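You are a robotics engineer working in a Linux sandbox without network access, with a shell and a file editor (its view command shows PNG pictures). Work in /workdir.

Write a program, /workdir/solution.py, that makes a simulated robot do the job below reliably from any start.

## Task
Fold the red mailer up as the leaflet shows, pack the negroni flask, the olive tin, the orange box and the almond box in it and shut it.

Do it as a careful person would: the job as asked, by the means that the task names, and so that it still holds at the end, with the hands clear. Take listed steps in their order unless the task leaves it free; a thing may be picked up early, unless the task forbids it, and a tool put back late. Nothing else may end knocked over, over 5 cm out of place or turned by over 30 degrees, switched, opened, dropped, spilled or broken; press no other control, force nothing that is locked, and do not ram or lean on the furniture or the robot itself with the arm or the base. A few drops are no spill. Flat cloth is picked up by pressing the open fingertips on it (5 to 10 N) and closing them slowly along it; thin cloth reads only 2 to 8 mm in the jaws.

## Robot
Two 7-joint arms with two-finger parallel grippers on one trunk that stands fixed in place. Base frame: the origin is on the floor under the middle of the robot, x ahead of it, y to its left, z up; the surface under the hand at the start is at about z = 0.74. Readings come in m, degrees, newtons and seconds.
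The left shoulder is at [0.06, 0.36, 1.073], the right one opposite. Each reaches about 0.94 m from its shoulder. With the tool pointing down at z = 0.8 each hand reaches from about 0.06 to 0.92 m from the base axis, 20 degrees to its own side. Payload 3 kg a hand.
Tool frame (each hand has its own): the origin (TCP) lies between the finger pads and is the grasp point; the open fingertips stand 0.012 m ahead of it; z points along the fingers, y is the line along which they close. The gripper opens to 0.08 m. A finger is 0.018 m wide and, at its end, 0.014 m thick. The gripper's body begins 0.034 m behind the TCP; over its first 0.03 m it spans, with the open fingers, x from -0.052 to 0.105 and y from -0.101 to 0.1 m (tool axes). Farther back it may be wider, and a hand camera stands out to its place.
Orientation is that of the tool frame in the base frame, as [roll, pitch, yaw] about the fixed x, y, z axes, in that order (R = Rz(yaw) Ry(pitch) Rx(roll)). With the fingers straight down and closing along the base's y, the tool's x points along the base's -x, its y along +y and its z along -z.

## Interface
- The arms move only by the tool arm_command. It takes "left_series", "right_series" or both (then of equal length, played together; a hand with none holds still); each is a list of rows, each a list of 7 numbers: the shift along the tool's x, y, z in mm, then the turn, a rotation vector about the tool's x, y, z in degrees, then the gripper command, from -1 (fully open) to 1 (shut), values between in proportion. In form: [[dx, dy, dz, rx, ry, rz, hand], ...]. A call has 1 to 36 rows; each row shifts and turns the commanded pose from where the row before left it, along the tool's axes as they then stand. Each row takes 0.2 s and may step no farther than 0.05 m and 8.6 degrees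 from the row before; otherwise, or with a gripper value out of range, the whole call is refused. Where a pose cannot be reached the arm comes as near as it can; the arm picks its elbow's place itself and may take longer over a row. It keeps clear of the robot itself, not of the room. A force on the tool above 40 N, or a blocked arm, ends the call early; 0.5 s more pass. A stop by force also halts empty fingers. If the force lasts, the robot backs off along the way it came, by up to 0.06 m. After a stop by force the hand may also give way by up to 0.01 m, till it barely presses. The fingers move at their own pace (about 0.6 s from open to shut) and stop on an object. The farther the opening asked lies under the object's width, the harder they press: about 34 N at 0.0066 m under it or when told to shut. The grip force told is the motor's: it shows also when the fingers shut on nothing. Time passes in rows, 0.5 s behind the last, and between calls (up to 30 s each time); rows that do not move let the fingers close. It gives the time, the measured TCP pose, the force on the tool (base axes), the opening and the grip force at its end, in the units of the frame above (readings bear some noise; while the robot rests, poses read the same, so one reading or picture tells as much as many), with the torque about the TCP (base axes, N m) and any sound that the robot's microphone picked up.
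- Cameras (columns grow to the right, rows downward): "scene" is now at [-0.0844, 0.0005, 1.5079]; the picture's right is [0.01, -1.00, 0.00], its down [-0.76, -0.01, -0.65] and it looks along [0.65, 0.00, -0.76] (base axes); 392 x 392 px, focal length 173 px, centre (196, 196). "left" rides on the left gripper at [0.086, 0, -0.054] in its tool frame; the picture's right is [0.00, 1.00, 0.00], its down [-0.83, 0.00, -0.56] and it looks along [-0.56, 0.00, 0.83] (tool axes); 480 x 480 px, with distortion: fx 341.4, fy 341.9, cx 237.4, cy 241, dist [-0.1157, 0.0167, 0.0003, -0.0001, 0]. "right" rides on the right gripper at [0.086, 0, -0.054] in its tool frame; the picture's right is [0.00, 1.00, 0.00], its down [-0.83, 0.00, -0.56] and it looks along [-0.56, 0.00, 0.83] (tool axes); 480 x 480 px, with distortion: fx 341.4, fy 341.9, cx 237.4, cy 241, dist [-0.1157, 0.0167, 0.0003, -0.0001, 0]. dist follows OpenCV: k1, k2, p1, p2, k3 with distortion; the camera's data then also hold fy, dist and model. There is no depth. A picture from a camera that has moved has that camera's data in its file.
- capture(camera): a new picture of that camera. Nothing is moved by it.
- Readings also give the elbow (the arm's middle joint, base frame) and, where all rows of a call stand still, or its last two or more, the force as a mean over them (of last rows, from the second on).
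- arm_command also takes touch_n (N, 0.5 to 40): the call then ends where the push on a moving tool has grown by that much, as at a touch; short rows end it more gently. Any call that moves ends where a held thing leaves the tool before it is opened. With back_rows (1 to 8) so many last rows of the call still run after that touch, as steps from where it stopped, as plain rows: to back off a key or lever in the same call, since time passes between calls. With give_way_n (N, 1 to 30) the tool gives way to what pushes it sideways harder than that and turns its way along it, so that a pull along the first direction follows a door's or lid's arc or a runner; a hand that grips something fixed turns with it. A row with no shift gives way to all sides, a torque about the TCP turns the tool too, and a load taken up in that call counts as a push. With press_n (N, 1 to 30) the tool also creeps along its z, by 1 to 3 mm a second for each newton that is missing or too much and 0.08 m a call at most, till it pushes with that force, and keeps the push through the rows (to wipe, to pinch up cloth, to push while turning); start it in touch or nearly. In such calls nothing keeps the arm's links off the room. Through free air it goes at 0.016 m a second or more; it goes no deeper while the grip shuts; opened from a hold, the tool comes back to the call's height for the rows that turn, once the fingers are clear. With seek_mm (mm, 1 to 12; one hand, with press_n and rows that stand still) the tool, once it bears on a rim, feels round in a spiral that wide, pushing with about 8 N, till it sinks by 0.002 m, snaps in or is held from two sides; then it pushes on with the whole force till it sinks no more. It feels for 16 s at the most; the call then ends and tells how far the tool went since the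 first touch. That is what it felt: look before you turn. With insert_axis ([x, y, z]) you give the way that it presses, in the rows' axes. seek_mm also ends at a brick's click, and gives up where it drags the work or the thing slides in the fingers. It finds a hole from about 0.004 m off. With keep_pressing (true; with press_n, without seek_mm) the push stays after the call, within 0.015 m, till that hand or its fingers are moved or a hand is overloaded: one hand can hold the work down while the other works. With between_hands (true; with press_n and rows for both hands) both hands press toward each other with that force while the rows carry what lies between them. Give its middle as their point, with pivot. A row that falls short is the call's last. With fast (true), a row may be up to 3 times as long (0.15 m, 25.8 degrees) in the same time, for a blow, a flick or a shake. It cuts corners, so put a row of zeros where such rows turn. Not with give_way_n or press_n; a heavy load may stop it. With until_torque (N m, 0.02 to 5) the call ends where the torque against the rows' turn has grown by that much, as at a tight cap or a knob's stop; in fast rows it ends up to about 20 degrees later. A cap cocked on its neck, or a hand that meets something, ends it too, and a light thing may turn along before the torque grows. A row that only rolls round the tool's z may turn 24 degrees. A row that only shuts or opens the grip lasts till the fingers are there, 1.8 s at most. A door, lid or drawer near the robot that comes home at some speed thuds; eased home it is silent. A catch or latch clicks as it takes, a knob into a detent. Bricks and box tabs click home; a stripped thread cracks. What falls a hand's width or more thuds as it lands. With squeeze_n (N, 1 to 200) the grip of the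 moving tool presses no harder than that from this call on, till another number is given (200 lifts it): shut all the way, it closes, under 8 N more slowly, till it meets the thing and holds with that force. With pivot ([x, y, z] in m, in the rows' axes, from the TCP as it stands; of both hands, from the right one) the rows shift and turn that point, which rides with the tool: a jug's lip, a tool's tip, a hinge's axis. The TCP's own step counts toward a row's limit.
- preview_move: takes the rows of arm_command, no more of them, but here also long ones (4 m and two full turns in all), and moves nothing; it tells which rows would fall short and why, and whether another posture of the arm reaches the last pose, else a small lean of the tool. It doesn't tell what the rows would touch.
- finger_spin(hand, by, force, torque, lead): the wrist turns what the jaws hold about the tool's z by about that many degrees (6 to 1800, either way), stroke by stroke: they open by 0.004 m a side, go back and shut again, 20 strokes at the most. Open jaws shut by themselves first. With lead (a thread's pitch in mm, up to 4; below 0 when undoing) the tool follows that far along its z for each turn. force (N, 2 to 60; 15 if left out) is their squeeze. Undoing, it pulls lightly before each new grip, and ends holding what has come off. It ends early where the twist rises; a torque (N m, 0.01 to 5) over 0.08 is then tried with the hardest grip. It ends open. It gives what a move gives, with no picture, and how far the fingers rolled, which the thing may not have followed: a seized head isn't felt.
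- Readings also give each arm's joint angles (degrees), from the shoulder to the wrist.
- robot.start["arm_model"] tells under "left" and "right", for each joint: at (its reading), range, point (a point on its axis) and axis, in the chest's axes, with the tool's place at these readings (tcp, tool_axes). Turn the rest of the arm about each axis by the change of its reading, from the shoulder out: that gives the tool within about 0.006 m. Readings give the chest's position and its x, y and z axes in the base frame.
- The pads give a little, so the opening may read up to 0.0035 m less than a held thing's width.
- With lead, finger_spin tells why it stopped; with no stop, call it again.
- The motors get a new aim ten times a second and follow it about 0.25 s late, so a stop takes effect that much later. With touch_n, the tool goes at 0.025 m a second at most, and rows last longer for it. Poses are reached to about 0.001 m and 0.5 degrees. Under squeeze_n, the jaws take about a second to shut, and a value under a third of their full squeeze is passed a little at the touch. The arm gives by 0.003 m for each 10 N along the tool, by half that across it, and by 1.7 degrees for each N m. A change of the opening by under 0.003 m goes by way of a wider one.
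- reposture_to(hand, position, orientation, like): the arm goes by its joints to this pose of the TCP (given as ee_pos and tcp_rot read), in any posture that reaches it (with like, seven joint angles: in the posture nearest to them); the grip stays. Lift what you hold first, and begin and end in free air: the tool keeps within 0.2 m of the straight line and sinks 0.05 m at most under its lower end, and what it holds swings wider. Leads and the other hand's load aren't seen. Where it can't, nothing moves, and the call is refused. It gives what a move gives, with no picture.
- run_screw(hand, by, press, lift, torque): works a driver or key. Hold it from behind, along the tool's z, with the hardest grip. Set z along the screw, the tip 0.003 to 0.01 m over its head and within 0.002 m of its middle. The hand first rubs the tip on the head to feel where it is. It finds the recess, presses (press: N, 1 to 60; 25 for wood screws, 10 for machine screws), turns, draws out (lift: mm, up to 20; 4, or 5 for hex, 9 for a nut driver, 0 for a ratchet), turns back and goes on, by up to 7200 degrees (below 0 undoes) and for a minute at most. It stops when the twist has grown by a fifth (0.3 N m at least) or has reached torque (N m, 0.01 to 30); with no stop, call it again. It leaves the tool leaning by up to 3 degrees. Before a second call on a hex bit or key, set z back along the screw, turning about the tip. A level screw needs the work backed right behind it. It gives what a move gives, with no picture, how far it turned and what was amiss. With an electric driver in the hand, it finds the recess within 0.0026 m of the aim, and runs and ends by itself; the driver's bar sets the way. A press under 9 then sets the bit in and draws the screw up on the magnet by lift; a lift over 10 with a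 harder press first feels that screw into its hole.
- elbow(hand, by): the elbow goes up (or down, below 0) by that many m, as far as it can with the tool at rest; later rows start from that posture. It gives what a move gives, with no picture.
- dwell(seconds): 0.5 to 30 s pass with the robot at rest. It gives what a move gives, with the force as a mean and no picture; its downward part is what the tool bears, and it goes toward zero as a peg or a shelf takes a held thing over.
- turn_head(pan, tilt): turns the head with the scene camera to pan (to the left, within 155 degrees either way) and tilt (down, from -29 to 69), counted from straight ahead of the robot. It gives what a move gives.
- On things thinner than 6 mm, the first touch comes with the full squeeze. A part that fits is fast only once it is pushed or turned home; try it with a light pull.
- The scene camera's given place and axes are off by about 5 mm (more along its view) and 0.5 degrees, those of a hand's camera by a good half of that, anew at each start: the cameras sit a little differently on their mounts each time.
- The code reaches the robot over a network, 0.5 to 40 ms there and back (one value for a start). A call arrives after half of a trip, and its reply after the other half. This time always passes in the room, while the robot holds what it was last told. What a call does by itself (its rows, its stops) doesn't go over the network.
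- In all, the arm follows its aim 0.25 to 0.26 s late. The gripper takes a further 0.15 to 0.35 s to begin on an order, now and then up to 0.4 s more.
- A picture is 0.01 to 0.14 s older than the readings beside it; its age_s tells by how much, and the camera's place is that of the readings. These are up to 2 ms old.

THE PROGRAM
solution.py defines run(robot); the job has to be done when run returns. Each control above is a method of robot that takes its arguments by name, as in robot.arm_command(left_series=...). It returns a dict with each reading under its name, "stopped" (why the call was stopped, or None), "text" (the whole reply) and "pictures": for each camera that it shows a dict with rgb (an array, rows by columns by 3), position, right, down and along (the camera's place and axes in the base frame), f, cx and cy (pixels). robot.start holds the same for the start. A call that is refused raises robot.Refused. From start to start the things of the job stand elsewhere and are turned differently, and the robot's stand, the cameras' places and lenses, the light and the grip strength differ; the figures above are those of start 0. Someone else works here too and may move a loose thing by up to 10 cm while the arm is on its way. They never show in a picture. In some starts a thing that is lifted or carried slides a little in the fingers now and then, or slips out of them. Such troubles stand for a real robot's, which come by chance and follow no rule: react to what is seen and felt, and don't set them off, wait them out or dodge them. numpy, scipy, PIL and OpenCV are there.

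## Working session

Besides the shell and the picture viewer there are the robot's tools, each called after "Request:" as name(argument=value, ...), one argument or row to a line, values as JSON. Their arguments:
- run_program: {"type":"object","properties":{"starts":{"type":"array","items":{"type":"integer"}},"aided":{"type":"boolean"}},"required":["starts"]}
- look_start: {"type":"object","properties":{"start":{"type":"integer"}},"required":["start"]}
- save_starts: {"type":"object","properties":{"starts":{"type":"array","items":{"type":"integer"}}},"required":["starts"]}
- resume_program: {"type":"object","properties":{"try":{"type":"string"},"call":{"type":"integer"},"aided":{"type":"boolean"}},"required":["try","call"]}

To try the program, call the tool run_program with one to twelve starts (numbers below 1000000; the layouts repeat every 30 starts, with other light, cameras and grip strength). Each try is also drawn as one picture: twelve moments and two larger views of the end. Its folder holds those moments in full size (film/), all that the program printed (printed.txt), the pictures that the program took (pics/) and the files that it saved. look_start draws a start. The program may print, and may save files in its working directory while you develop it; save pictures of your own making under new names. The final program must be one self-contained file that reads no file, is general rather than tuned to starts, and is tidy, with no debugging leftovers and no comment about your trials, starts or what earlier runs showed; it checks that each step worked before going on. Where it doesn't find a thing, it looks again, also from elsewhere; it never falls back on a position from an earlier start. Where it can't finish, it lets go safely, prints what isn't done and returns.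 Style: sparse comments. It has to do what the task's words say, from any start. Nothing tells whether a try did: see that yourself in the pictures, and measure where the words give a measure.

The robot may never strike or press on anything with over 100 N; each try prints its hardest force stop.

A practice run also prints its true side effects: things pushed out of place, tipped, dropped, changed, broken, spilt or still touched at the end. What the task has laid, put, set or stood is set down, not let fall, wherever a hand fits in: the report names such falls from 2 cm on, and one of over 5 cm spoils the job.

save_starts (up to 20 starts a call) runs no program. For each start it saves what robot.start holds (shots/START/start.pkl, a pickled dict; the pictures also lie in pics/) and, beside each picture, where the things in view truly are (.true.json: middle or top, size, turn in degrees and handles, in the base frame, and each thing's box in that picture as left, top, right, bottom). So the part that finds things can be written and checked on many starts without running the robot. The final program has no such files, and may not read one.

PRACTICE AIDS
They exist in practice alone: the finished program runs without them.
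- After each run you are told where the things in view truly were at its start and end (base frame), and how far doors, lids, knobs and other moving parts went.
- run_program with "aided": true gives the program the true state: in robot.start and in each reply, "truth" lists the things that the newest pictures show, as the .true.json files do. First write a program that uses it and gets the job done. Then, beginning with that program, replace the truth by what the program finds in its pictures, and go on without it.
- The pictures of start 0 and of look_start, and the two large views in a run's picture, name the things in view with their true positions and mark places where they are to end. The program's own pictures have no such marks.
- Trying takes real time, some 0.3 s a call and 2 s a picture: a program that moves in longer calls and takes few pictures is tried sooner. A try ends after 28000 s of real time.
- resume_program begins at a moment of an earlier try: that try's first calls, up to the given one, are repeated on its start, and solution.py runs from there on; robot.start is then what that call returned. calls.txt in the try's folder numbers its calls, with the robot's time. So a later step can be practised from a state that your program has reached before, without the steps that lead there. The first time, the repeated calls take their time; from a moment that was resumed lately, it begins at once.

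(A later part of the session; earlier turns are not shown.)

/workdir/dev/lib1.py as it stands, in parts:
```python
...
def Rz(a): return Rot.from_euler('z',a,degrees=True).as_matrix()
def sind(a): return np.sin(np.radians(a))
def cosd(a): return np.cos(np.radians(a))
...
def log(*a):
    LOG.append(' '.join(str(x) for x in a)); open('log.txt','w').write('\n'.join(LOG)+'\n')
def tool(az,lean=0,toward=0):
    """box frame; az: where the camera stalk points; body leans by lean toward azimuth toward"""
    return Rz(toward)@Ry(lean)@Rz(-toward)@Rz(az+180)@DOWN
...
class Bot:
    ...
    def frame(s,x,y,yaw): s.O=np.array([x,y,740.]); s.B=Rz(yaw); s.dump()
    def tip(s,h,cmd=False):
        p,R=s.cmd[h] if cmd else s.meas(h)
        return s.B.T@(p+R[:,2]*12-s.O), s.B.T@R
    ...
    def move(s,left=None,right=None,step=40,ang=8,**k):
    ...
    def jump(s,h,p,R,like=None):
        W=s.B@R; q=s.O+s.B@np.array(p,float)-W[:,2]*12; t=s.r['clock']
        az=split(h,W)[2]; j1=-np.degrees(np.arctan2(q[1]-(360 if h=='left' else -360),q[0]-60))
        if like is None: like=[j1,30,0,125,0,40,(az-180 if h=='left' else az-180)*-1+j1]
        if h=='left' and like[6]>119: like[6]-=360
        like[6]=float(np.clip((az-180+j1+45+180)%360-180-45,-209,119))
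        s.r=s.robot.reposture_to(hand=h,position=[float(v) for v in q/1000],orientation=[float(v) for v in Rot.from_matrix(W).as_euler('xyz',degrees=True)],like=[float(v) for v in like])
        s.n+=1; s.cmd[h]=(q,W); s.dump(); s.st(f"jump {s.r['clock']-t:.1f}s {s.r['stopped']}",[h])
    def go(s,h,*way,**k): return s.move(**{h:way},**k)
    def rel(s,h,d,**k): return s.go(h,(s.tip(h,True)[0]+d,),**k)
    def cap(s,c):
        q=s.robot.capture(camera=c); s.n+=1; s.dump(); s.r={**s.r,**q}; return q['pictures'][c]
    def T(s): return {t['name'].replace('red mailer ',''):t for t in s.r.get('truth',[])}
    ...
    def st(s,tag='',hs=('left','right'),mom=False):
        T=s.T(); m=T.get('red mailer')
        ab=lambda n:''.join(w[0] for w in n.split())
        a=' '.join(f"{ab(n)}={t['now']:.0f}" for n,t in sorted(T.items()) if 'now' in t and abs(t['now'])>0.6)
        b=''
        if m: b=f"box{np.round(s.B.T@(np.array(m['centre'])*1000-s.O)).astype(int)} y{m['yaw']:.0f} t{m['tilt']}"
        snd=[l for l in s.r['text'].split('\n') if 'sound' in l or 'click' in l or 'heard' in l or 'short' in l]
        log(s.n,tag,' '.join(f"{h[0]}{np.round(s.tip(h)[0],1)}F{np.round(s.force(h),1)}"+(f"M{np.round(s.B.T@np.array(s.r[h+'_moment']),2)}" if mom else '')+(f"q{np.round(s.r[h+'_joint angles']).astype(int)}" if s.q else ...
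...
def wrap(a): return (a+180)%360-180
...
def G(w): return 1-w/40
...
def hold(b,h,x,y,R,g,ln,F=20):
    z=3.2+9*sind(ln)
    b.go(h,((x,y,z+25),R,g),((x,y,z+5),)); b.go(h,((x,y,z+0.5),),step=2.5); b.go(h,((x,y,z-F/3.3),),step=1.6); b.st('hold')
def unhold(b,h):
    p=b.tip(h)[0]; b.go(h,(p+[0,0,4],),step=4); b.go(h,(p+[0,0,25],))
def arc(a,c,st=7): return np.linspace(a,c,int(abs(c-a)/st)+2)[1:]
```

```bash
cd /workdir; ls; ls dev; cat dev/lib1.py; cat dev/mk; cat dev/lg
```

```text
dev
pics
runs
shots
solution.py
start0
all_a.png
all_b.png
arm.py
e.py
lg
lib0.py
lib1.py
mk
mont.py
rect.py
survey.py
top.py
v.png
v2.png
import numpy as np, cv2, pickle, time
from scipy.spatial.transform import Rotation as Rot
DOWN=np.diag([-1.,1,-1])
def Rx(a): return Rot.from_euler('x',a,degrees=True).as_matrix()
def Ry(a): return Rot.from_euler('y',a,degrees=True).as_matrix()
def Rz(a): return Rot.from_euler('z',a,degrees=True).as_matrix()
def sind(a): return np.sin(np.radians(a))
def cosd(a): return np.cos(np.radians(a))
LOG=[]
RESUME=None
class Abort(Exception): pass
def run(robot):
    try: main(robot)
    except Abort:
        log('aborted'); robot.capture(camera='scene')

def log(*a):
    LOG.append(' '.join(str(x) for x in a)); open('log.txt','w').write('\n'.join(LOG)+'\n')
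def tool(az,lean=0,toward=0):
    """box frame; az: where the camera stalk points; body leans by lean toward azimuth toward"""
    return Rz(toward)@Ry(lean)@Rz(-toward)@Rz(az+180)@DOWN
def split(h,R):
    u=-R[:,2]; ax=np.array([-u[1],u[0],0]); sn=np.linalg.norm(ax)
    v=ax/sn*np.arctan2(sn,u[2]) if sn>1e-9 else ax
    x=Rot.from_rotvec(-v).apply(R[:,0]); mid=100 if h=='left' else 260
    az=(np.degrees(np.arctan2(x[1],x[0]))-mid+180)%360+mid-180
    return np.array([*np.degrees(v[:2]),az])
def join(a): return Rot.from_rotvec([a[0],a[1],0],degrees=True).as_matrix()@Rz(a[2]+180)@DOWN
class Bot:
    def __init__(s,robot):
        s.robot=robot; s.r=robot.start
        s.cmd={h:s.meas(h) for h in ('left','right')}
        s.g={h:1-s.r[h+'_grip_width']/0.04 for h in s.cmd}
        s.g={h:float(np.clip(v,-1,1)) for h,v in s.g.items()}
        s.O=np.zeros(3); s.B=np.eye(3); s.n=0
        s.hist={}; s.soft=False; s.q=False
        if RESUME:
            s.n=RESUME['n']; s.O=np.array(RESUME['O']); s.B=np.array(RESUME['B']); s.g=RESUME['g']
            s.cmd={h:(np.array(p),np.array(R)) for h,(p,R) in RESUME['cmd'].items()}
    def dump(s):
        s.hist[s.n]=dict(n=s.n,O=s.O.tolist(),B=s.B.tolist(),g=dict(s.g),cmd={h:(p.tolist(),R.tolist()) for h,(p,R) in s.cmd.items()})
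        pickle.dump(s.hist,open('state.pkl','wb'))
    def wait(s,t):
        s.r=s.robot.dwell(seconds=t); s.n+=1; s.dump()
    def meas(s,h):
        return np.array(s.r[h+'_ee_pos'])*1000, Rot.from_euler('xyz',s.r[h+'_tcp_rot'],degrees=True).as_matrix()
    def frame(s,x,y,yaw): s.O=np.array([x,y,740.]); s.B=Rz(yaw); s.dump()
    def tip(s,h,cmd=False):
        p,R=s.cmd[h] if cmd else s.meas(h)
        return s.B.T@(p+R[:,2]*12-s.O), s.B.T@R
    def force(s,h): return s.B.T@np.array(s.r[h+'_contact_force'])
    def plan(s,h,way,step,ang):
        p,R=s.tip(h,True); g=s.g[h]; out=[]
        for w in way:
            p1=p if w[0] is None else np.array(w[0],float); R1=w[1] if len(w)>1 and w[1] is not None else R
            g=w[2] if len(w)>2 else g
            a0,a1=split(h,s.B@R),split(h,s.B@R1)
            n=int(max(1,np.ceil(np.linalg.norm(p1-p)/step-1e-6),np.ceil(np.linalg.norm(a1-a0)/ang-1e-6)))
            while True:
                seg=[]; last=s.O+s.B@p-(s.B@R)[:,2]*12; Rl=s.B@R; ok=True
                for i in range(1,n+1):
                    Ri=join(a0+(a1-a0)*i/n); q=s.O+s.B@(p+(p1-p)*i/n)-Ri[:,2]*12
                    ok&=np.linalg.norm(q-last)<49.5 and np.degrees(Rot.from_matrix(Rl.T@Ri).magnitude())<8.5
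                    seg.append((q,Ri,g)); last,Rl=q,Ri
                if ok: break
                n+=1
            out+=seg
            p,R=p1,R1
        return out
    def move(s,left=None,right=None,step=40,ang=8,**k):
        P={h:s.plan(h,w,step,ang) for h,w in (('left',left),('right',right)) if w}
        n=max(len(v) for v in P.values())
        for v in P.values(): v+=[v[-1]]*(n-len(v))
        for a in range(0,n,36):
            args={}
            for h,v in P.items():
                p,R=s.cmd[h]; rows=[]
                for p1,R1,g in v[a:a+36]:
                    rows.append([float(x) for x in (*(R.T@(p1-p)),*np.degrees(Rot.from_matrix(R.T@R1).as_rotvec()),g)]); p,R=p1,R1
                args[h+'_series']=rows; s.cmd[h]=(p,R); s.g[h]=g
            s.r=s.robot.arm_command(**args,**k); s.n+=1; s.dump()
            if s.r['stopped']:
                for h in (P if 'as much as was asked' in s.r['stopped'] else s.cmd): s.cmd[h]=s.meas(h)
                if 'as much as was asked' not in s.r['stopped']: log('STOP',s.r['stopped'])
                if 'as much as was asked' not in s.r['stopped'] and not s.soft: s.st('stop'); raise Abort()
                return False
        for h in P:
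            e=np.linalg.norm(s.meas(h)[0]-s.cmd[h][0])
            if e>15: log('FAR',h,e,s.r['text']); raise Abort()
        return True
    def jump(s,h,p,R,like=None):
        W=s.B@R; q=s.O+s.B@np.array(p,float)-W[:,2]*12; t=s.r['clock']
        az=split(h,W)[2]; j1=-np.degrees(np.arctan2(q[1]-(360 if h=='left' else -360),q[0]-60))
        if like is None: like=[j1,30,0,125,0,40,(az-180 if h=='left' else az-180)*-1+j1]
        if h=='left' and like[6]>119: like[6]-=360
        like[6]=float(np.clip((az-180+j1+45+180)%360-180-45,-209,119))
        s.r=s.robot.reposture_to(hand=h,position=[float(v) for v in q/1000],orientation=[float(v) for v in Rot.from_matrix(W).as_euler('xyz',degrees=True)],like=[float(v) for v in like])
        s.n+=1; s.cmd[h]=(q,W); s.dump(); s.st(f"jump {s.r['clock']-t:.1f}s {s.r['stopped']}",[h])
    def go(s,h,*way,**k): return s.move(**{h:way},**k)
    def rel(s,h,d,**k): return s.go(h,(s.tip(h,True)[0]+d,),**k)
    def cap(s,c):
        q=s.robot.capture(camera=c); s.n+=1; s.dump(); s.r={**s.r,**q}; return q['pictures'][c]
    def T(s): return {t['name'].replace('red mailer ',''):t for t in s.r.get('truth',[])}
    def sync(s):
        m=s.T()['red mailer']; s.frame(m['centre'][0]*1000,m['centre'][1]*1000,m['yaw'])
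    def st(s,tag='',hs=('left','right'),mom=False):
        T=s.T(); m=T.get('red mailer')
        ab=lambda n:''.join(w[0] for w in n.split())
        a=' '.join(f"{ab(n)}={t['now']:.0f}" for n,t in sorted(T.items()) if 'now' in t and abs(t['now'])>0.6)
        b=''
        if m: b=f"box{np.round(s.B.T@(np.array(m['centre'])*1000-s.O)).astype(int)} y{m['yaw']:.0f} t{m['tilt']}"
        snd=[l for l in s.r['text'].split('\n') if 'sound' in l or 'click' in l or 'heard' in l or 'short' in l]
        log(s.n,tag,' '.join(f"{h[0]}{np.round(s.tip(h)[0],1)}F{np.round(s.force(h),1)}"+(f"M{np.round(s.B.T@np.array(s.r[h+'_moment']),2)}" if mom else '')+(f"q{np.round(s.r[h+'_joint angles']).astype(int)}" if s.q else '') for h in hs),b,a,*snd)
    def settle(s,h,z,tol=0.35):
        for i in range(8):
            e=s.tip(h)[0][2]-z
            if abs(e)<tol: break
            s.rel(h,[0,0,-float(np.clip(e*0.7,-1.5,1.5))],step=0.5)
        return i
np.set_printoptions(suppress=True)
PIV={'back wall':(0,88.4),'lid':(0,175),'tuck flap':(0,258.5),'front wall':(0,-88)}
for _n,_s in (('left',-1),('right',1)):
    for _k,_v in {'outer wall':(128.3,0),'wall top':(160.8,0),'inner wall':(192.6,0),'back ear':(121,87.3),'front ear':(121,-87.3),'lid wing':(108,177.5)}.items(): PIV[_n+' '+_k]=(_s*_v[0],_v[1])
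def fit_flat(b):
    T=b.T(); A=[(0,0)]+[PIV[n] for n in T if n in PIV]; W=[T['red mailer']['centre'][:2]]+[T[n]['centre'][:2] for n in T if n in PIV]
    A=np.array(A,float); W=np.array(W)*1000; a=A-A.mean(0); w=W-W.mean(0)
    yaw=np.degrees(np.arctan2((a[:,0]*w[:,1]-a[:,1]*w[:,0]).sum(),(a*w).sum())); o=W.mean(0)-Rz(yaw)[:2,:2]@A.mean(0)
    b.frame(*o,yaw); log('frame',np.round(o,1),round(yaw,2),np.abs(A@Rz(yaw)[:2,:2].T+o-W).max().round(1))
def meanF(b,h):
    b.go(h,(None,),(None,),(None,),(None,),(None,)); return b.force(h)
def two(cA,cB,lean,inward,stalk_in=False):
    """pose whose fingertips' inner lower edges lie at cA and cB"""
    cA=np.array(cA,float); cB=np.array(cB,float); u=(cA-cB)/np.linalg.norm(cA-cB)
    i=np.array(inward,float); i=i-u*(i@u); i/=np.linalg.norm(i)
    up=np.cross(u,i); up*=np.sign(up[2])
    f=i*cosd(lean)+up*sind(lean); z=i*sind(lean)-up*cosd(lean)
    x=f if stalk_in else -f
    return (cA+cB)/2-9*f, np.stack([x,np.cross(z,x),z],1)
def wallpose(th,r,X=0,off=0,az=180,Y0=-59,z0=1.5):
    """hand along the front wall at angle th, tips r from the crease, off toward the outer face"""
    u=np.array([0,-cosd(th),sind(th)]); n=np.array([0,-sind(th),-cosd(th)])
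    return np.array([X,Y0,z0])+r*u+off*n, tool(az,90-th,-90)
def wrap(a): return (a+180)%360-180
def drag(b,x,y,yaw,dz=2.0,step=8,n=4):
    """truth-aided two-handed drag of the flat blank"""
    for it in range(n):
        b.cap('scene'); m=b.T()['red mailer']; c=np.array([*m['centre'][:2],0])*1000; a0=m['yaw']
        da=wrap(yaw-a0); c0=c+Rz(a0)@[0,55,0]; c1=np.array([x,y,0])+Rz(yaw)@[0,55,0]
        log('drag',np.round(c),a0,'left',np.round(c1-c0),da)
        if abs(da)<1.6 and np.linalg.norm(c1-c0)<5: break
        da=np.clip(da,-70,70); b.frame(0,0,0)
        def way(h,t,z):
            s=1 if h=='left' else -1; az=90*s+da*(t-0.5)
            return (c0+(c1-c0)*t+80*np.array([cosd(az),sind(az),0])+[0,0,z],tool(az,12,az+35*s),1)
        z0=3.2+9*sind(10)+14*sind(7)
        both=lambda ts,z,**k: b.move(**{h:[way(h,t,z) for t in ts] for h in ('left','right')},**k)
        if b.tip('left')[0][2]>100: both([0],100)
        both([0],z0+5); both([0],z0+1,step=3); both([0],z0-dz,step=1.5); b.st('press')
        N=int(max(abs(da)*80/57,np.linalg.norm(c1-c0))/step)+1
        both(np.linspace(0,1,N+1)[1:],z0-dz); b.st('end'); both([1],25)
    b.cap('scene'); b.sync()
def G(w): return 1-w/40
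def fork(phi,g,Y,z,X=-35,az=180):
    """upper finger's inner tip corner at (Y,z)"""
    n=np.array([0,-sind(phi),-cosd(phi)]); return np.array([X,Y,z])+g/2*n,tool(az,90-phi,-90),G(g)
def preview(b,h,*way,step=45,ang=8):
    p,R=b.cmd[h]; rows=[]
    for p1,R1,g in b.plan(h,way,step,ang):
        rows.append([float(x) for x in (*(R.T@(p1-p)),*np.degrees(Rot.from_matrix(R.T@R1).as_rotvec()),g)]); p,R=p1,R1
    q=b.robot.preview_move(**{h+'_series':rows[:36]}); b.n+=1; b.dump(); return len(rows),q['text']
def pushf(th,r,ln,X=0,g=-1):
    """inner fingertip corner on the outer face of the front wall"""
    c=np.array([X,-59-r*cosd(th)-1.5*sind(th),1.5+r*sind(th)-1.5*cosd(th)])
    return c-9*np.array([0,cosd(ln),sind(ln)]),tool(-90,ln,-90),g
def pushw(s,th,r,ln,X,g):
    """fingertip corner on the outer face of the front (s=-1) or back (s=1) wall"""
    c=np.array([X,s*(59+r*cosd(th)+1.5*sind(th)),1.5+r*sind(th)-1.5*cosd(th)])
    return c-9*np.array([0,-s*cosd(ln),sind(ln)]),tool(90*s,ln,90*s),g
def hold(b,h,x,y,R,g,ln,F=20):
    z=3.2+9*sind(ln)
    b.go(h,((x,y,z+25),R,g),((x,y,z+5),)); b.go(h,((x,y,z+0.5),),step=2.5); b.go(h,((x,y,z-F/3.3),),step=1.6); b.st('hold')
def unhold(b,h):
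    p=b.tip(h)[0]; b.go(h,(p+[0,0,4],),step=4); b.go(h,(p+[0,0,25],))
def arc(a,c,st=7): return np.linspace(a,c,int(abs(c-a)/st)+2)[1:]
#!/bin/bash
# mk [try call] < experiment
cd /workdir; cat > dev/e.py; cat dev/lib1.py > solution.py
if [ -n "$1" ]; then python3 -c "
import pickle,glob
print('RESUME=',pickle.load(open(glob.glob('runs/$1*/state.pkl')[0],'rb'))[$2])" >> solution.py; fi
cat dev/e.py >> solution.py
#!/bin/bash
cd /workdir; date +%T; d=$(ls -d runs/* | tail -1); grep -v -E "^(left_|right_|chest|head|clock)" $d/log.txt | sed -E 's/ +/ /g; s/\[ /[/g; s/ \]/]/g'
```

```bash
cd /workdir; cat dev/arm.py; cat dev/mont.py; cat dev/rect.py; sed -n '/^def main/,$p' solution.py; ls runs | tail -8
```

```text
import pickle,numpy as np,sys
sys.path.insert(0,'/workdir/dev')
from lib1 import *
S=pickle.load(open('/workdir/shots/11/start.pkl','rb'))
def rod(a,t):
    K=np.array([[0,-a[2],a[1]],[a[2],0,-a[0]],[-a[1],a[0],0]]); return np.eye(3)+np.sin(t)*K+(1-np.cos(t))*K@K
def fk(h,q):
    m=S['arm_model'][h]; R=np.eye(3); t=np.array([0,0,1.073]); P=[];A=[]
    for p,a,q0,qi in zip(np.array(m['point']),np.array(m['axis']),m['at'],q):
        a=a/np.linalg.norm(a); P.append(R@p+t); A.append(R@a)
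        r=rod(a,np.radians(qi-q0)); t=t+R@(p-r@p); R=R@r
    return R@np.array(m['tcp'])+t, R@np.array(m['tool_axes']).T, np.array(P),np.array(A)
def ik(h,p,R,q=None,it=150,null=0.1):
    m=S['arm_model'][h]; rg=np.array(m['range']); home=np.array(m['at']); q=home.copy() if q is None else np.array(q,float)
    for i in range(it):
        x,Q,P,A=fk(h,q); e=np.r_[p-x,0.3*Rot.from_matrix(R@Q.T).as_rotvec()]
        J=np.vstack([np.cross(A,x-P).T,0.3*A.T]); Ji=J.T@np.linalg.inv(J@J.T+1e-4*np.eye(6))
        u=(q-rg.mean(1))/(rg[:,1]-rg[:,0])*2
        d=Ji@e-(np.eye(7)-Ji@J)@(u**7*0.5+0.1*np.radians(q-home)*[1,0,1,0,.3,0,0])*(null if i<it-15 else 0)
        d*=min(1,0.2/np.abs(d).max()); q=np.clip(q+np.degrees(d),rg[:,0],rg[:,1])
    return q,np.linalg.norm(e)*1000,P
def chk(h,tip,R,q=None,tag=''):
    q,e,P=ik(h,np.array(tip)/1000-R[:,2]*.012,R,q); rg=np.array(S['arm_model'][h]['range'])
    print(tag,h,np.round(q).astype(int),'err %.0f'%e,'margin %.0f'%np.minimum(q-rg[:,0],rg[:,1]-q).min(),'elbow',np.round(P[3],2),'wrist',np.round(P[4],2)); return q
if __name__=='__main__':
    for x in (330,400,470):
      for y in (0,-100):
        for ln in (45,60,-40):
            chk('left',(x,y,740),tool(90,ln,180),tag=(x,y,ln))
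def manifold(h,tip,R,n=14,seed=0):
    rs=np.random.RandomState(seed); rg=np.array(S['arm_model'][h]['range']); out=[]
    for i in range(n):
        q0=np.array([rs.uniform(-70,70),rs.uniform(0,50),rs.uniform(-70,70),140,rs.uniform(-130,130),rs.uniform(-20,60),rs.uniform(-150,60)])
        q,e,P=ik(h,np.array(tip)/1000-R[:,2]*.012,R,q0,it=60,null=0.05)
        if e<1: out.append((np.minimum(q-rg[:,0],rg[:,1]-q).min(),q))
    return sorted(out,key=lambda t:-t[0])
import sys,cv2,glob,numpy as np
# usage: mont.py rundir pattern cols scale [rot]
d=sys.argv[1]; pat=sys.argv[2]; cols=int(sys.argv[3]); sc=float(sys.argv[4]); rot=len(sys.argv)>5
fs=[]
for p in pat.split(','): fs+=sorted(glob.glob(f'{d}/{p}.png'))
fs=[f for f in fs if '/000_' not in f]
ims=[]
for f in fs:
    i=cv2.imread(f)
    if rot and 'scene' not in f: i=cv2.rotate(i,cv2.ROTATE_180)
    i=cv2.resize(i,(int(480*sc),int(480*sc*i.shape[0]/i.shape[1])),interpolation=cv2.INTER_CUBIC if sc>1 else cv2.INTER_AREA)
    i=(255*(i/255.)**0.7).astype(np.uint8)
    cv2.putText(i,f.split('/')[-1][:-4],(4,14),0,0.5,(0,255,255),1); ims.append(i)
H=max(i.shape[0] for i in ims); ims=[np.pad(i,((0,H-i.shape[0]),(0,0),(0,0))) for i in ims]
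while len(ims)%cols: ims.append(np.zeros_like(ims[0]))
cv2.imwrite('/workdir/dev/v.png',np.vstack([np.hstack(ims[i:i+cols]) for i in range(0,len(ims),cols)]))
import json,pickle,numpy as np,cv2
def project(cam,P):
    d=P-np.array(cam['position'])
    z=d@np.array(cam['along']); x=d@np.array(cam['right'])/z; y=d@np.array(cam['down'])/z
    if 'dist' in cam:
        k1,k2,p1,p2,k3=cam['dist']; r2=x*x+y*y; s=1+k1*r2+k2*r2*r2+k3*r2**3
        x,y=x*s+2*p1*x*y+p2*(r2+2*x*x), y*s+p1*(r2+2*y*y)+2*p2*x*y
    return np.stack([cam['f']*x+cam['cx'],cam.get('fy',cam['f'])*y+cam['cy']],-1)
if __name__=='__main__':
    d='runs/004_start11/pics/010_left'
    cam=json.load(open(d+'.json')); im=cv2.imread(d+'.png')
    a=np.radians(-97); X=np.array([np.cos(a),np.sin(a),0]);Y=np.array([-np.sin(a),np.cos(a),0]);c=np.array([0.482,-0.016,0.742])
    k=3
    xs=np.arange(-240*k,240*k)/k/1000; ys=np.arange(300*k,-130*k,-1)/k/1000
    P=c+xs[None,:,None]*X+ys[:,None,None]*Y
    uv=project(cam,P).astype(np.float32)
    o=cv2.remap(im,uv[...,0],uv[...,1],cv2.INTER_CUBIC)
    o=np.clip(o*1.6,0,255).astype(np.uint8)
    for x in range(-240,240,20):
        cv2.putText(o,str(x),((x+240)*k-10,12),0,0.4,(255,255,255))
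        for y in range(-120,300,20): cv2.circle(o,((x+240)*k,(300-y)*k),1,(255,255,0),-1)
    for y in range(-120,300,20): cv2.putText(o,str(y),(0,(300-y)*k+4),0,0.4,(255,255,255))
    cv2.imwrite('dev/v.png',o)
def main(robot):
    b=Bot(robot); L=['left']; b.q=True
    unhold(b,'right')
    b.move(left=[((72,-110,100),None,G(36))],right=[((0,60,90),None,1)]); b.st('up')
    b.jump('right',(62,305,80),tool(90,18,90))
    b.jump('left',(-150,-24,130),tool(180,28,180))
    b.cap('left'); b.cap('right')
    hold(b,'left',-148,-24,tool(180,28,180),G(36),28)
    P=lambda t,r=216: pushw(1,t,r,18,62,1)
    b.go('right',((62,305,0),),P(-5,234),P(-5,220),step=15); b.st('under')
    for a,c in ((-5,15),(15,40),(40,70),(70,95),(95,120)):
        b.go('right',*[P(t,np.interp(t,[-5,20,60,90],[220,214,208,205])) for t in arc(a,c,5)]); b.st(c)
    b.cap('scene')
    b.go('right',*[P(t,205) for t in arc(120,45,7)]); b.st('back')
    b.cap('scene')
022_start11
023_start11
024_start11
025_start11
026_start11
027_start11
028_start11
029_start11
```

View /workdir/start0/pics/000_scene.png

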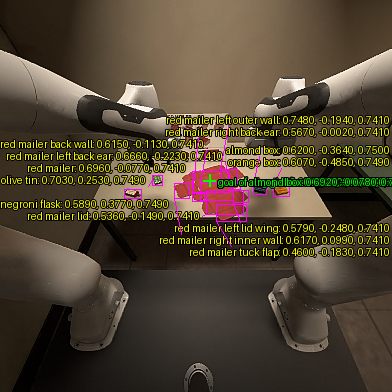

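```bash
cd /workdir; ls runs/001*/pics runs/002*/pics runs/003*/pics pics | head -60; dev/lg | tail -8; cat shots/11/pics/000_scene.true.json | head -c 2500
```

```text
pics:

runs/002_start1/pics:
000_left.json
000_left.png
000_right.json
000_right.png
000_scene.json
000_scene.png
19:29:57
47 up l[70.6 -108.3 100.3]F[-0.8 -0.6 -0.9]q[4 10 14 152 -128 -19 61] r[1.8 60.4 90.3]F[-0.3 -0.6 0.4]q[-20 25 66 147 79 3 -131] box[0 1 1] y-178 t0 fw=83 rfe=-12
{"time_s": 0.0, "things": [{"name": "red mailer", "centre": [0.482, -0.016, 0.741], "size": [0.196, 0.118, 0.003], "yaw": -97.0, "tilt": 0, "foot_top_z": [0.74, 0.743], "box": [173, 186, 214, 208]}, {"name": "negroni flask", "centre": [0.531, 0.361, 0.749], "size": [0.095, 0.044, 0.019], "yaw": -60.0, "tilt": 0, "foot_top_z": [0.74, 0.759], "box": [110, 183, 130, 196]}, {"name": "red mailer inside", "top": [0.486, -0.017, 0.743], "size": [0.152, 0.091], "yaw": -97.0}, {"name": "olive tin", "centre": [0.663, 0.245, 0.749], "size": [0.07, 0.046, 0.019], "yaw": -61.0, "tilt": 0, "foot_top_z": [0.74, 0.759], "box": [139, 164, 154, 175]}, {"name": "orange box", "centre": [0.517, -0.364, 0.749], "size": [0.07, 0.046, 0.018], "yaw": -146.0, "tilt": 0, "foot_top_z": [0.74, 0.758], "box": [253, 182, 270, 196]}, {"name": "almond box", "centre": [0.693, -0.383, 0.75], "size": [0.068, 0.044, 0.02], "yaw": -96.0, "tilt": 0, "foot_top_z": [0.74, 0.76], "box": [251, 160, 265, 169]}, {"name": "red mailer right back ear", "centre": [0.554, -0.147, 0.741], "handles": [[0.548, -0.167, 0.741]], "moves": "turns", "axis": [-0.99, 0.12, 0.0], "pivot": [0.559, -0.121, 0.741], "now": 0.0, "shut_open": [90.0, 0.0], "box": [214, 180, 224, 189]}, {"name": "red mailer right lid wing", "centre": [0.645, -0.145, 0.741], "handles": [[0.654, -0.167, 0.741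]], "moves": "turns", "axis": [-0.99, 0.12, 0.0], "pivot": [0.644, -0.124, 0.741], "now": 0.0, "shut_open": [90.0, 0.0], "box": [213, 166, 222, 180]}, {"name": "red mailer left inner wall", "centre": [0.505, 0.175, 0.741], "handles": [[0.508, 0.196, 0.741]], "moves": "turns", "axis": [0.99, -0.12, 0.0], "pivot": [0.502, 0.146, 0.741], "now": 0.0, "shut_open": [90.0, 0.0], "box": [148, 184, 164, 203]}, {"name": "red mailer left wall top", "centre": [0.501, 0.143, 0.741], "moves": "turns", "axis": [0.99, -0.12, 0.0], "pivot": [0.501, 0.14, 0.741], "now": 0.0, "shut_open": [90.0, 0.0]}, {"name": "red mailer right inner wall", "centre": [0.459, -0.208, 0.741], "handles": [[0.457, -0.229, 0.741]], "moves": "turns", "axis": [-0.99, 0.12, 0.0], "pivot": [0.463, -0.179, 0.741], "now": 0.0, "shut_open": [90.0, 0.0], "box": [227, 190, 239, 209]}, {"name": "red mailer right wall top", "centre": [0.463, -0.176, 0.741], "moves": "turns", "axis": [-0.99, 0.12, 0.0], "pivot": [0.463, -0.173, 0.741], "now": 0.0, "shut_open": [90.0, 0.0]}, {"name": "red mailer left back ear", "centre": [0.583, 0.093, 0.741], "handles": [[0.582, 0.115, 0.741]], "moves": "tls: cannot access 'runs/001*/pics': No such file or directory
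ls: cannot access 'runs/003*/pics': No such file or directory
```

```bash
cd /workdir; ls runs; for d in runs/*; do echo $d $(ls $d/pics | wc -l); done | head -30; ls runs/003*/ runs/004*/pics
```

```text
002_start1
004_start11
005_start11
006_start11
007_start11
008_start11
009_start11
010_start11
011_start11
012_start22
013_start22
014_start22
015_start22
016_start22
017_start22
018_start11
019_start11
020_start11
021_start11
022_start11
023_start11
024_start11
025_start11
026_start11
027_start11
028_start11
029_start11
runs/002_start1 6
runs/004_start11 18
runs/005_start11 18
runs/006_start11 18
runs/007_start11 20
runs/008_start11 16
runs/009_start11 16
runs/010_start11 8
runs/011_start11 14
runs/012_start22 16
runs/013_start22 12
runs/014_start22 10
runs/015_start22 10
runs/016_start22 12
runs/017_start22 14
runs/018_start11 12
runs/019_start11 8
runs/020_start11 26
runs/021_start11 6
runs/022_start11 10
runs/023_start11 6
runs/024_start11 28
runs/025_start11 2
runs/026_start11 8
runs/027_start11 8
runs/028_start11 8
runs/029_start11 0
runs/004_start11/pics:
000_left.json
000_left.png
000_right.json
000_right.png
000_scene.json
000_scene.png
003_left.json
003_left.png
006_left.json
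006_left.png
008_left.json
008_left.png
010_left.json
010_left.png
013_left.json
013_left.png
015_left.json
015_left.pngls: cannot access 'runs/029_start11/pics': No such file or directory
ls: cannot access 'runs/003*/': No such file or directory
```

```bash
cd /workdir; python3 dev/mont.py runs/004_start11 'pics/*' 3 0.9
```

```text
(no output)
```

View /workdir/dev/v.png

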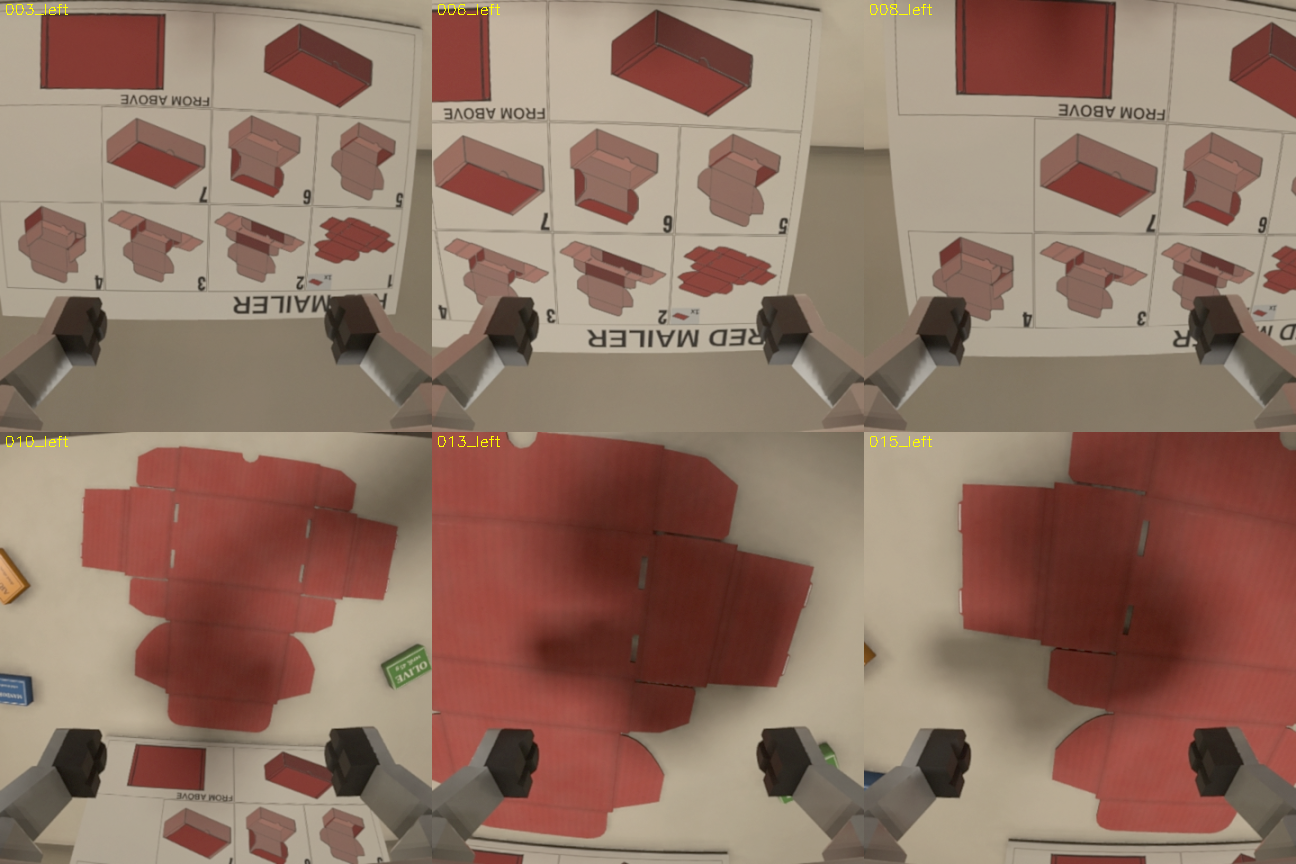

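```bash
cd /workdir; cat >> dev/lib1.py <<'E'
def dirv(a): return np.array([cosd(a),sind(a),0.])
UP=np.array([0,0,1.])
def flap(c,az,th,r,ln,g=1):
    """closed fingertips' corner on the outer face of a flap whose crease passes through c"""
    u=dirv(az); p=np.array([c[0],c[1],1.5])+u*(r*cosd(th)+1.5*sind(th))+UP*(r*sind(th)-1.5*cosd(th))
    return p+9*(u*cosd(ln)-UP*sind(ln)),tool(az,ln,az),g
def carry(b,h,x,y,yaw,step=25,ang=5):
    p,R=b.tip(h,True); a0=np.degrees(np.arctan2(b.B[1,0],b.B[0,0])); da=wrap(yaw-a0); d=b.B.T@(np.array([x,y,740.])-b.O)
    n=int(max(abs(da)/ang,np.linalg.norm(d)/step))+2; T=(1-np.cos(np.linspace(0,np.pi,int(n*1.4)+1)[1:]))/2
    b.go(h,*[(d*t+Rz(da*t)@p,Rz(da*t)@R) for t in T]); b.frame(x,y,yaw)
def pinch(b,h,X,az,z=27,ln=0,tw=0):
    R=tool(az,ln,tw); u=-R[:,2]; p=np.array([X,-62,z])
    b.go(h,(p+u*55,R,G(40)),(p,)); b.go(h,(p+[0,3,0],R,G(12))); b.go(h,(None,None,1)); b.go(h,(None,),(None,))
def unpinch(b,h,up=60):
    b.go(h,(None,None,G(30))); p,R=b.tip(h,True); b.go(h,(p-R[:,2]*up,))
E
dev/mk 028 44 <<'E'
def main(robot):
    b=Bot(robot); L=['left']; b.q=True
    unhold(b,'right')
    b.move(left=[((72,-110,100),None,G(36))],right=[((-40,100,90),None,1),((-130,240,160),tool(90))]); b.st('up')
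    b.jump('left',(-25,-62,110),tool(0))
    pinch(b,'left',-25,0); b.st('pinch',L,True); log(b.r['left_grip_width'],b.r['left_grasp_force'])
    b.rel('left',[0,0,2])
    carry(b,'left',503,0,90); b.st('carried',L,True)
    b.rel('left',[0,0,-2]); unpinch(b,'left'); b.cap('scene'); b.st('free')
E
```

```text
(no output)
```

Request:
resume_program(
  try="028_start11",
  call=44,
  aided=true,
)

```text
start 11: the program ran to its end; ended at 77 s after 14 calls; force stops 0; side effects: none; picture: runs/030_start11/film.png
truly, at the start (base frame, m): red mailer middle [0.482, -0.016, 0.741], turned -97.0 degrees; negroni flask middle [0.531, 0.361, 0.749], turned -60.0 degrees; red mailer inside top [0.486, -0.017, 0.743], turned -97.0 degrees; olive tin middle [0.663, 0.245, 0.749], turned -61.0 degrees; orange box middle [0.517, -0.364, 0.749], turned -146.0 degrees; almond box middle [0.693, -0.383, 0.75], turned -96.0 degrees; red mailer right back ear middle [0.554, -0.147, 0.741], turned to 0.0 degrees (shut 90.0, open 0.0); red mailer right lid wing middle [0.645, -0.145, 0.741], turned to 0.0 degrees (shut 90.0, open 0.0); red mailer left inner wall middle [0.505, 0.175, 0.741], turned to 0.0 degrees (shut 90.0, open 0.0); red mailer left wall top middle [0.501, 0.143, 0.741], turned to 0.0 degrees (shut 90.0, open 0.0); red mailer right inner wall middle [0.459, -0.208, 0.741], turned to 0.0 degrees (shut 90.0, open 0.0); red mailer right wall top middle [0.463, -0.176, 0.741], turned to 0.0 degrees (shut 90.0, open 0.0); red mailer left back ear middle [0.583, 0.093, 0.741], turned to 0.0 degrees (shut 90.0, open 0.0); red mailer right outer wall middle [0.467, -0.144, 0.741], turned to -0.0 degrees (shut 90.0, open 0.0); red mailer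 left outer wall middle [0.497, 0.111, 0.741], turned to -0.0 degrees (shut 90.0, open 0.0); red mailer left lid wing middle [0.67, 0.07, 0.741], turned to 0.0 degrees (shut 90.0, open 0.0)
truly, at the end (base frame, m): red mailer middle [0.503, 0.0, 0.742], turned 90.0 degrees; negroni flask middle [0.531, 0.361, 0.749], turned -60.0 degrees; red mailer inside top [0.499, 0.0, 0.743], turned 90.0 degrees; olive tin middle [0.663, 0.245, 0.749], turned -61.0 degrees; orange box middle [0.517, -0.364, 0.749], turned -146.0 degrees; almond box middle [0.693, -0.383, 0.75], turned -96.0 degrees; red mailer front wall middle [0.565, 0.001, 0.771], turned to 82.9 degrees (shut 90.0, open 0.0); red mailer left front ear middle [0.571, -0.12, 0.769], turned to -11.6 degrees (shut 90.0, open 0.0); red mailer left outer wall middle [0.503, -0.128, 0.742], turned to 0.2 degrees (shut 90.0, open 0.0); red mailer right front ear middle [0.57, 0.121, 0.769], turned to -11.6 degrees (shut 90.0, open 0.0); red mailer left inner wall middle [0.504, -0.193, 0.742], turned to -0.0 degrees (shut 90.0, open 0.0); red mailer left wall top middle [0.503, -0.161, 0.742], turned to 0.0 degrees (shut 90.0, open 0.0); red mailer back wall middle [0.414, 0.0, 0.742], turned to 0.0 degrees (shut 90.0, open 0.0); red mailer right outer wall middle [0.502, 0.128, 0.742], turned to 0.1 degrees (shut 90.0, open 0.0); red mailer left back ear middle [0.416, -0.121, 0.742], turned to 0.5 degrees (shut 90.0, open 0.0); red mailer right wall top middle [0.502, 0.161, 0.742], turned to 0.3 degrees (shut 90.0, open 0.0)
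truly, parts that move: red mailer right back ear turns from 90 (shut) to 0 (open) degrees: 0 at the start, 0 to 0.2 on the way, 0.2 at the end; red mailer right lid wing turns from 90 (shut) to 0 (open) degrees: 0 at the start, 0 to 0 on the way, 0 at the end; red mailer left inner wall turns from 90 (shut) to 0 (open) degrees: 0 at the start, 0 to 0 on the way, -0 at the end; red mailer left wall top turns from 90 (shut) to 0 (open) degrees: 0 at the start, 0 to 0 on the way, 0 at the end; red mailer right inner wall turns from 90 (shut) to 0 (open) degrees: 0 at the start, 0 to 0.1 on the way, 0.1 at the end; red mailer right wall top turns from 90 (shut) to 0 (open) degrees: 0 at the start, 0 to 0.3 on the way, 0.3 at the end; red mailer left back ear turns from 90 (shut) to 0 (open) degrees: 0 at the start, 0 to 0.5 on the way, 0.5 at the end; red mailer right outer wall turns from 90 (shut) to 0 (open) degrees: -0 at the start, -0 to 0.1 on the way, 0.1 at the end
```

```bash
cd /workdir; dev/lg
```

```text
19:41:09
47 up l[70.2 -108.8 100.3]F[-0.8 -0.5 -0.8]q[5 10 14 152 -128 -19 61] r[-130.3 241.4 160.9]F[-0.4 -0.5 0.3]q[-8 4 27 141 -4 36 -70] box[0 1 1] y-178 t0 fw=83 lfe=-12 rfe=-12
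48 jump 3.7s None l[-24.3 -62.1 110.2]F[0.5 -0.3 -0.1]q[42 4 -4 150 1 25 39] box[0 1 1] y-178 t0 fw=83 lfe=-12 rfe=-12
52 pinch l[-24.9 -59. 28.3]F[-0.2 0.6 0.]M[0.01 0.05 0.04]q[45 19 -5 148 8 13 34] box[0 0 1] y-178 t0 fw=90 lfe=-12 rfe=-12
0.0025 33.2
54 carried l[-24.9 -58.7 28.8]F[-0.5 0.2 -0.4]M[0.01 0.06 0.]q[26 40 12 107 -14 34 -43] box[0 0 2] y90 t0 fw=90 lfe=-12 rfe=-12
58 free l[-25. -59.5 86.9]F[-0.4 -0.6 -1.2]q[24 34 14 108 -13 40 -44] r[-204. -13.8 160.8]F[-0.2 -0.2 -0.7]q[-8 4 27 141 -4 35 -70] box[0 0 2] y90 t0 fw=83 lfe=-12 rfe=-12
```

```bash
cd /workdir; dev/mk 030 58 <<'E'
def wing(b,s,top):
    h,o=('left','right') if s>0 else ('right','left'); az=90-90*s; c=(87*s,189)
    P=lambda t,r=40: flap(c,az,t,r,np.interp(t,[110,165],[18,8]))
    p,R,g=P(-22,60)
    b.move(**{h:[(p+[0,0,100],R,1)],o:[((-5*s,104,80),tool(az+180,22,az+180),-1)]}); b.st('over')
    hold(b,o,-5*s,104,tool(az+180,22,az+180),-1,22)
    b.go(h,(p+[0,0,25],),P(-22,60),P(-22,47),step=20); b.st('under')
    b.go(h,*[P(t,np.interp(t,[-22,15,45],[47,43,40])) for t in arc(-22,90)]); b.st(90)
    b.go(h,*[P(t) for t in arc(90,150)]); b.st(150)
    b.go(h,*[P(t) for t in arc(150,top,4)],(None,),(None,),(None,)); b.st(top)
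    b.go(h,*[P(t) for t in arc(top,80,10)],P(75,50)); b.st('back')
    unhold(b,o)
    b.move(**{k:[(b.tip(k)[0]+[0,0,70],)] for k in (h,o)})
def main(robot):
    b=Bot(robot); b.q=True
    b.move(left=[((100,-20,140),tool(0),1)],right=[((-150,60,150),tool(180))])
    wing(b,1,165); b.cap('scene'); b.st('done')
    wing(b,-1,172); b.cap('scene'); b.st('done')
E
```

```text
(no output)
```

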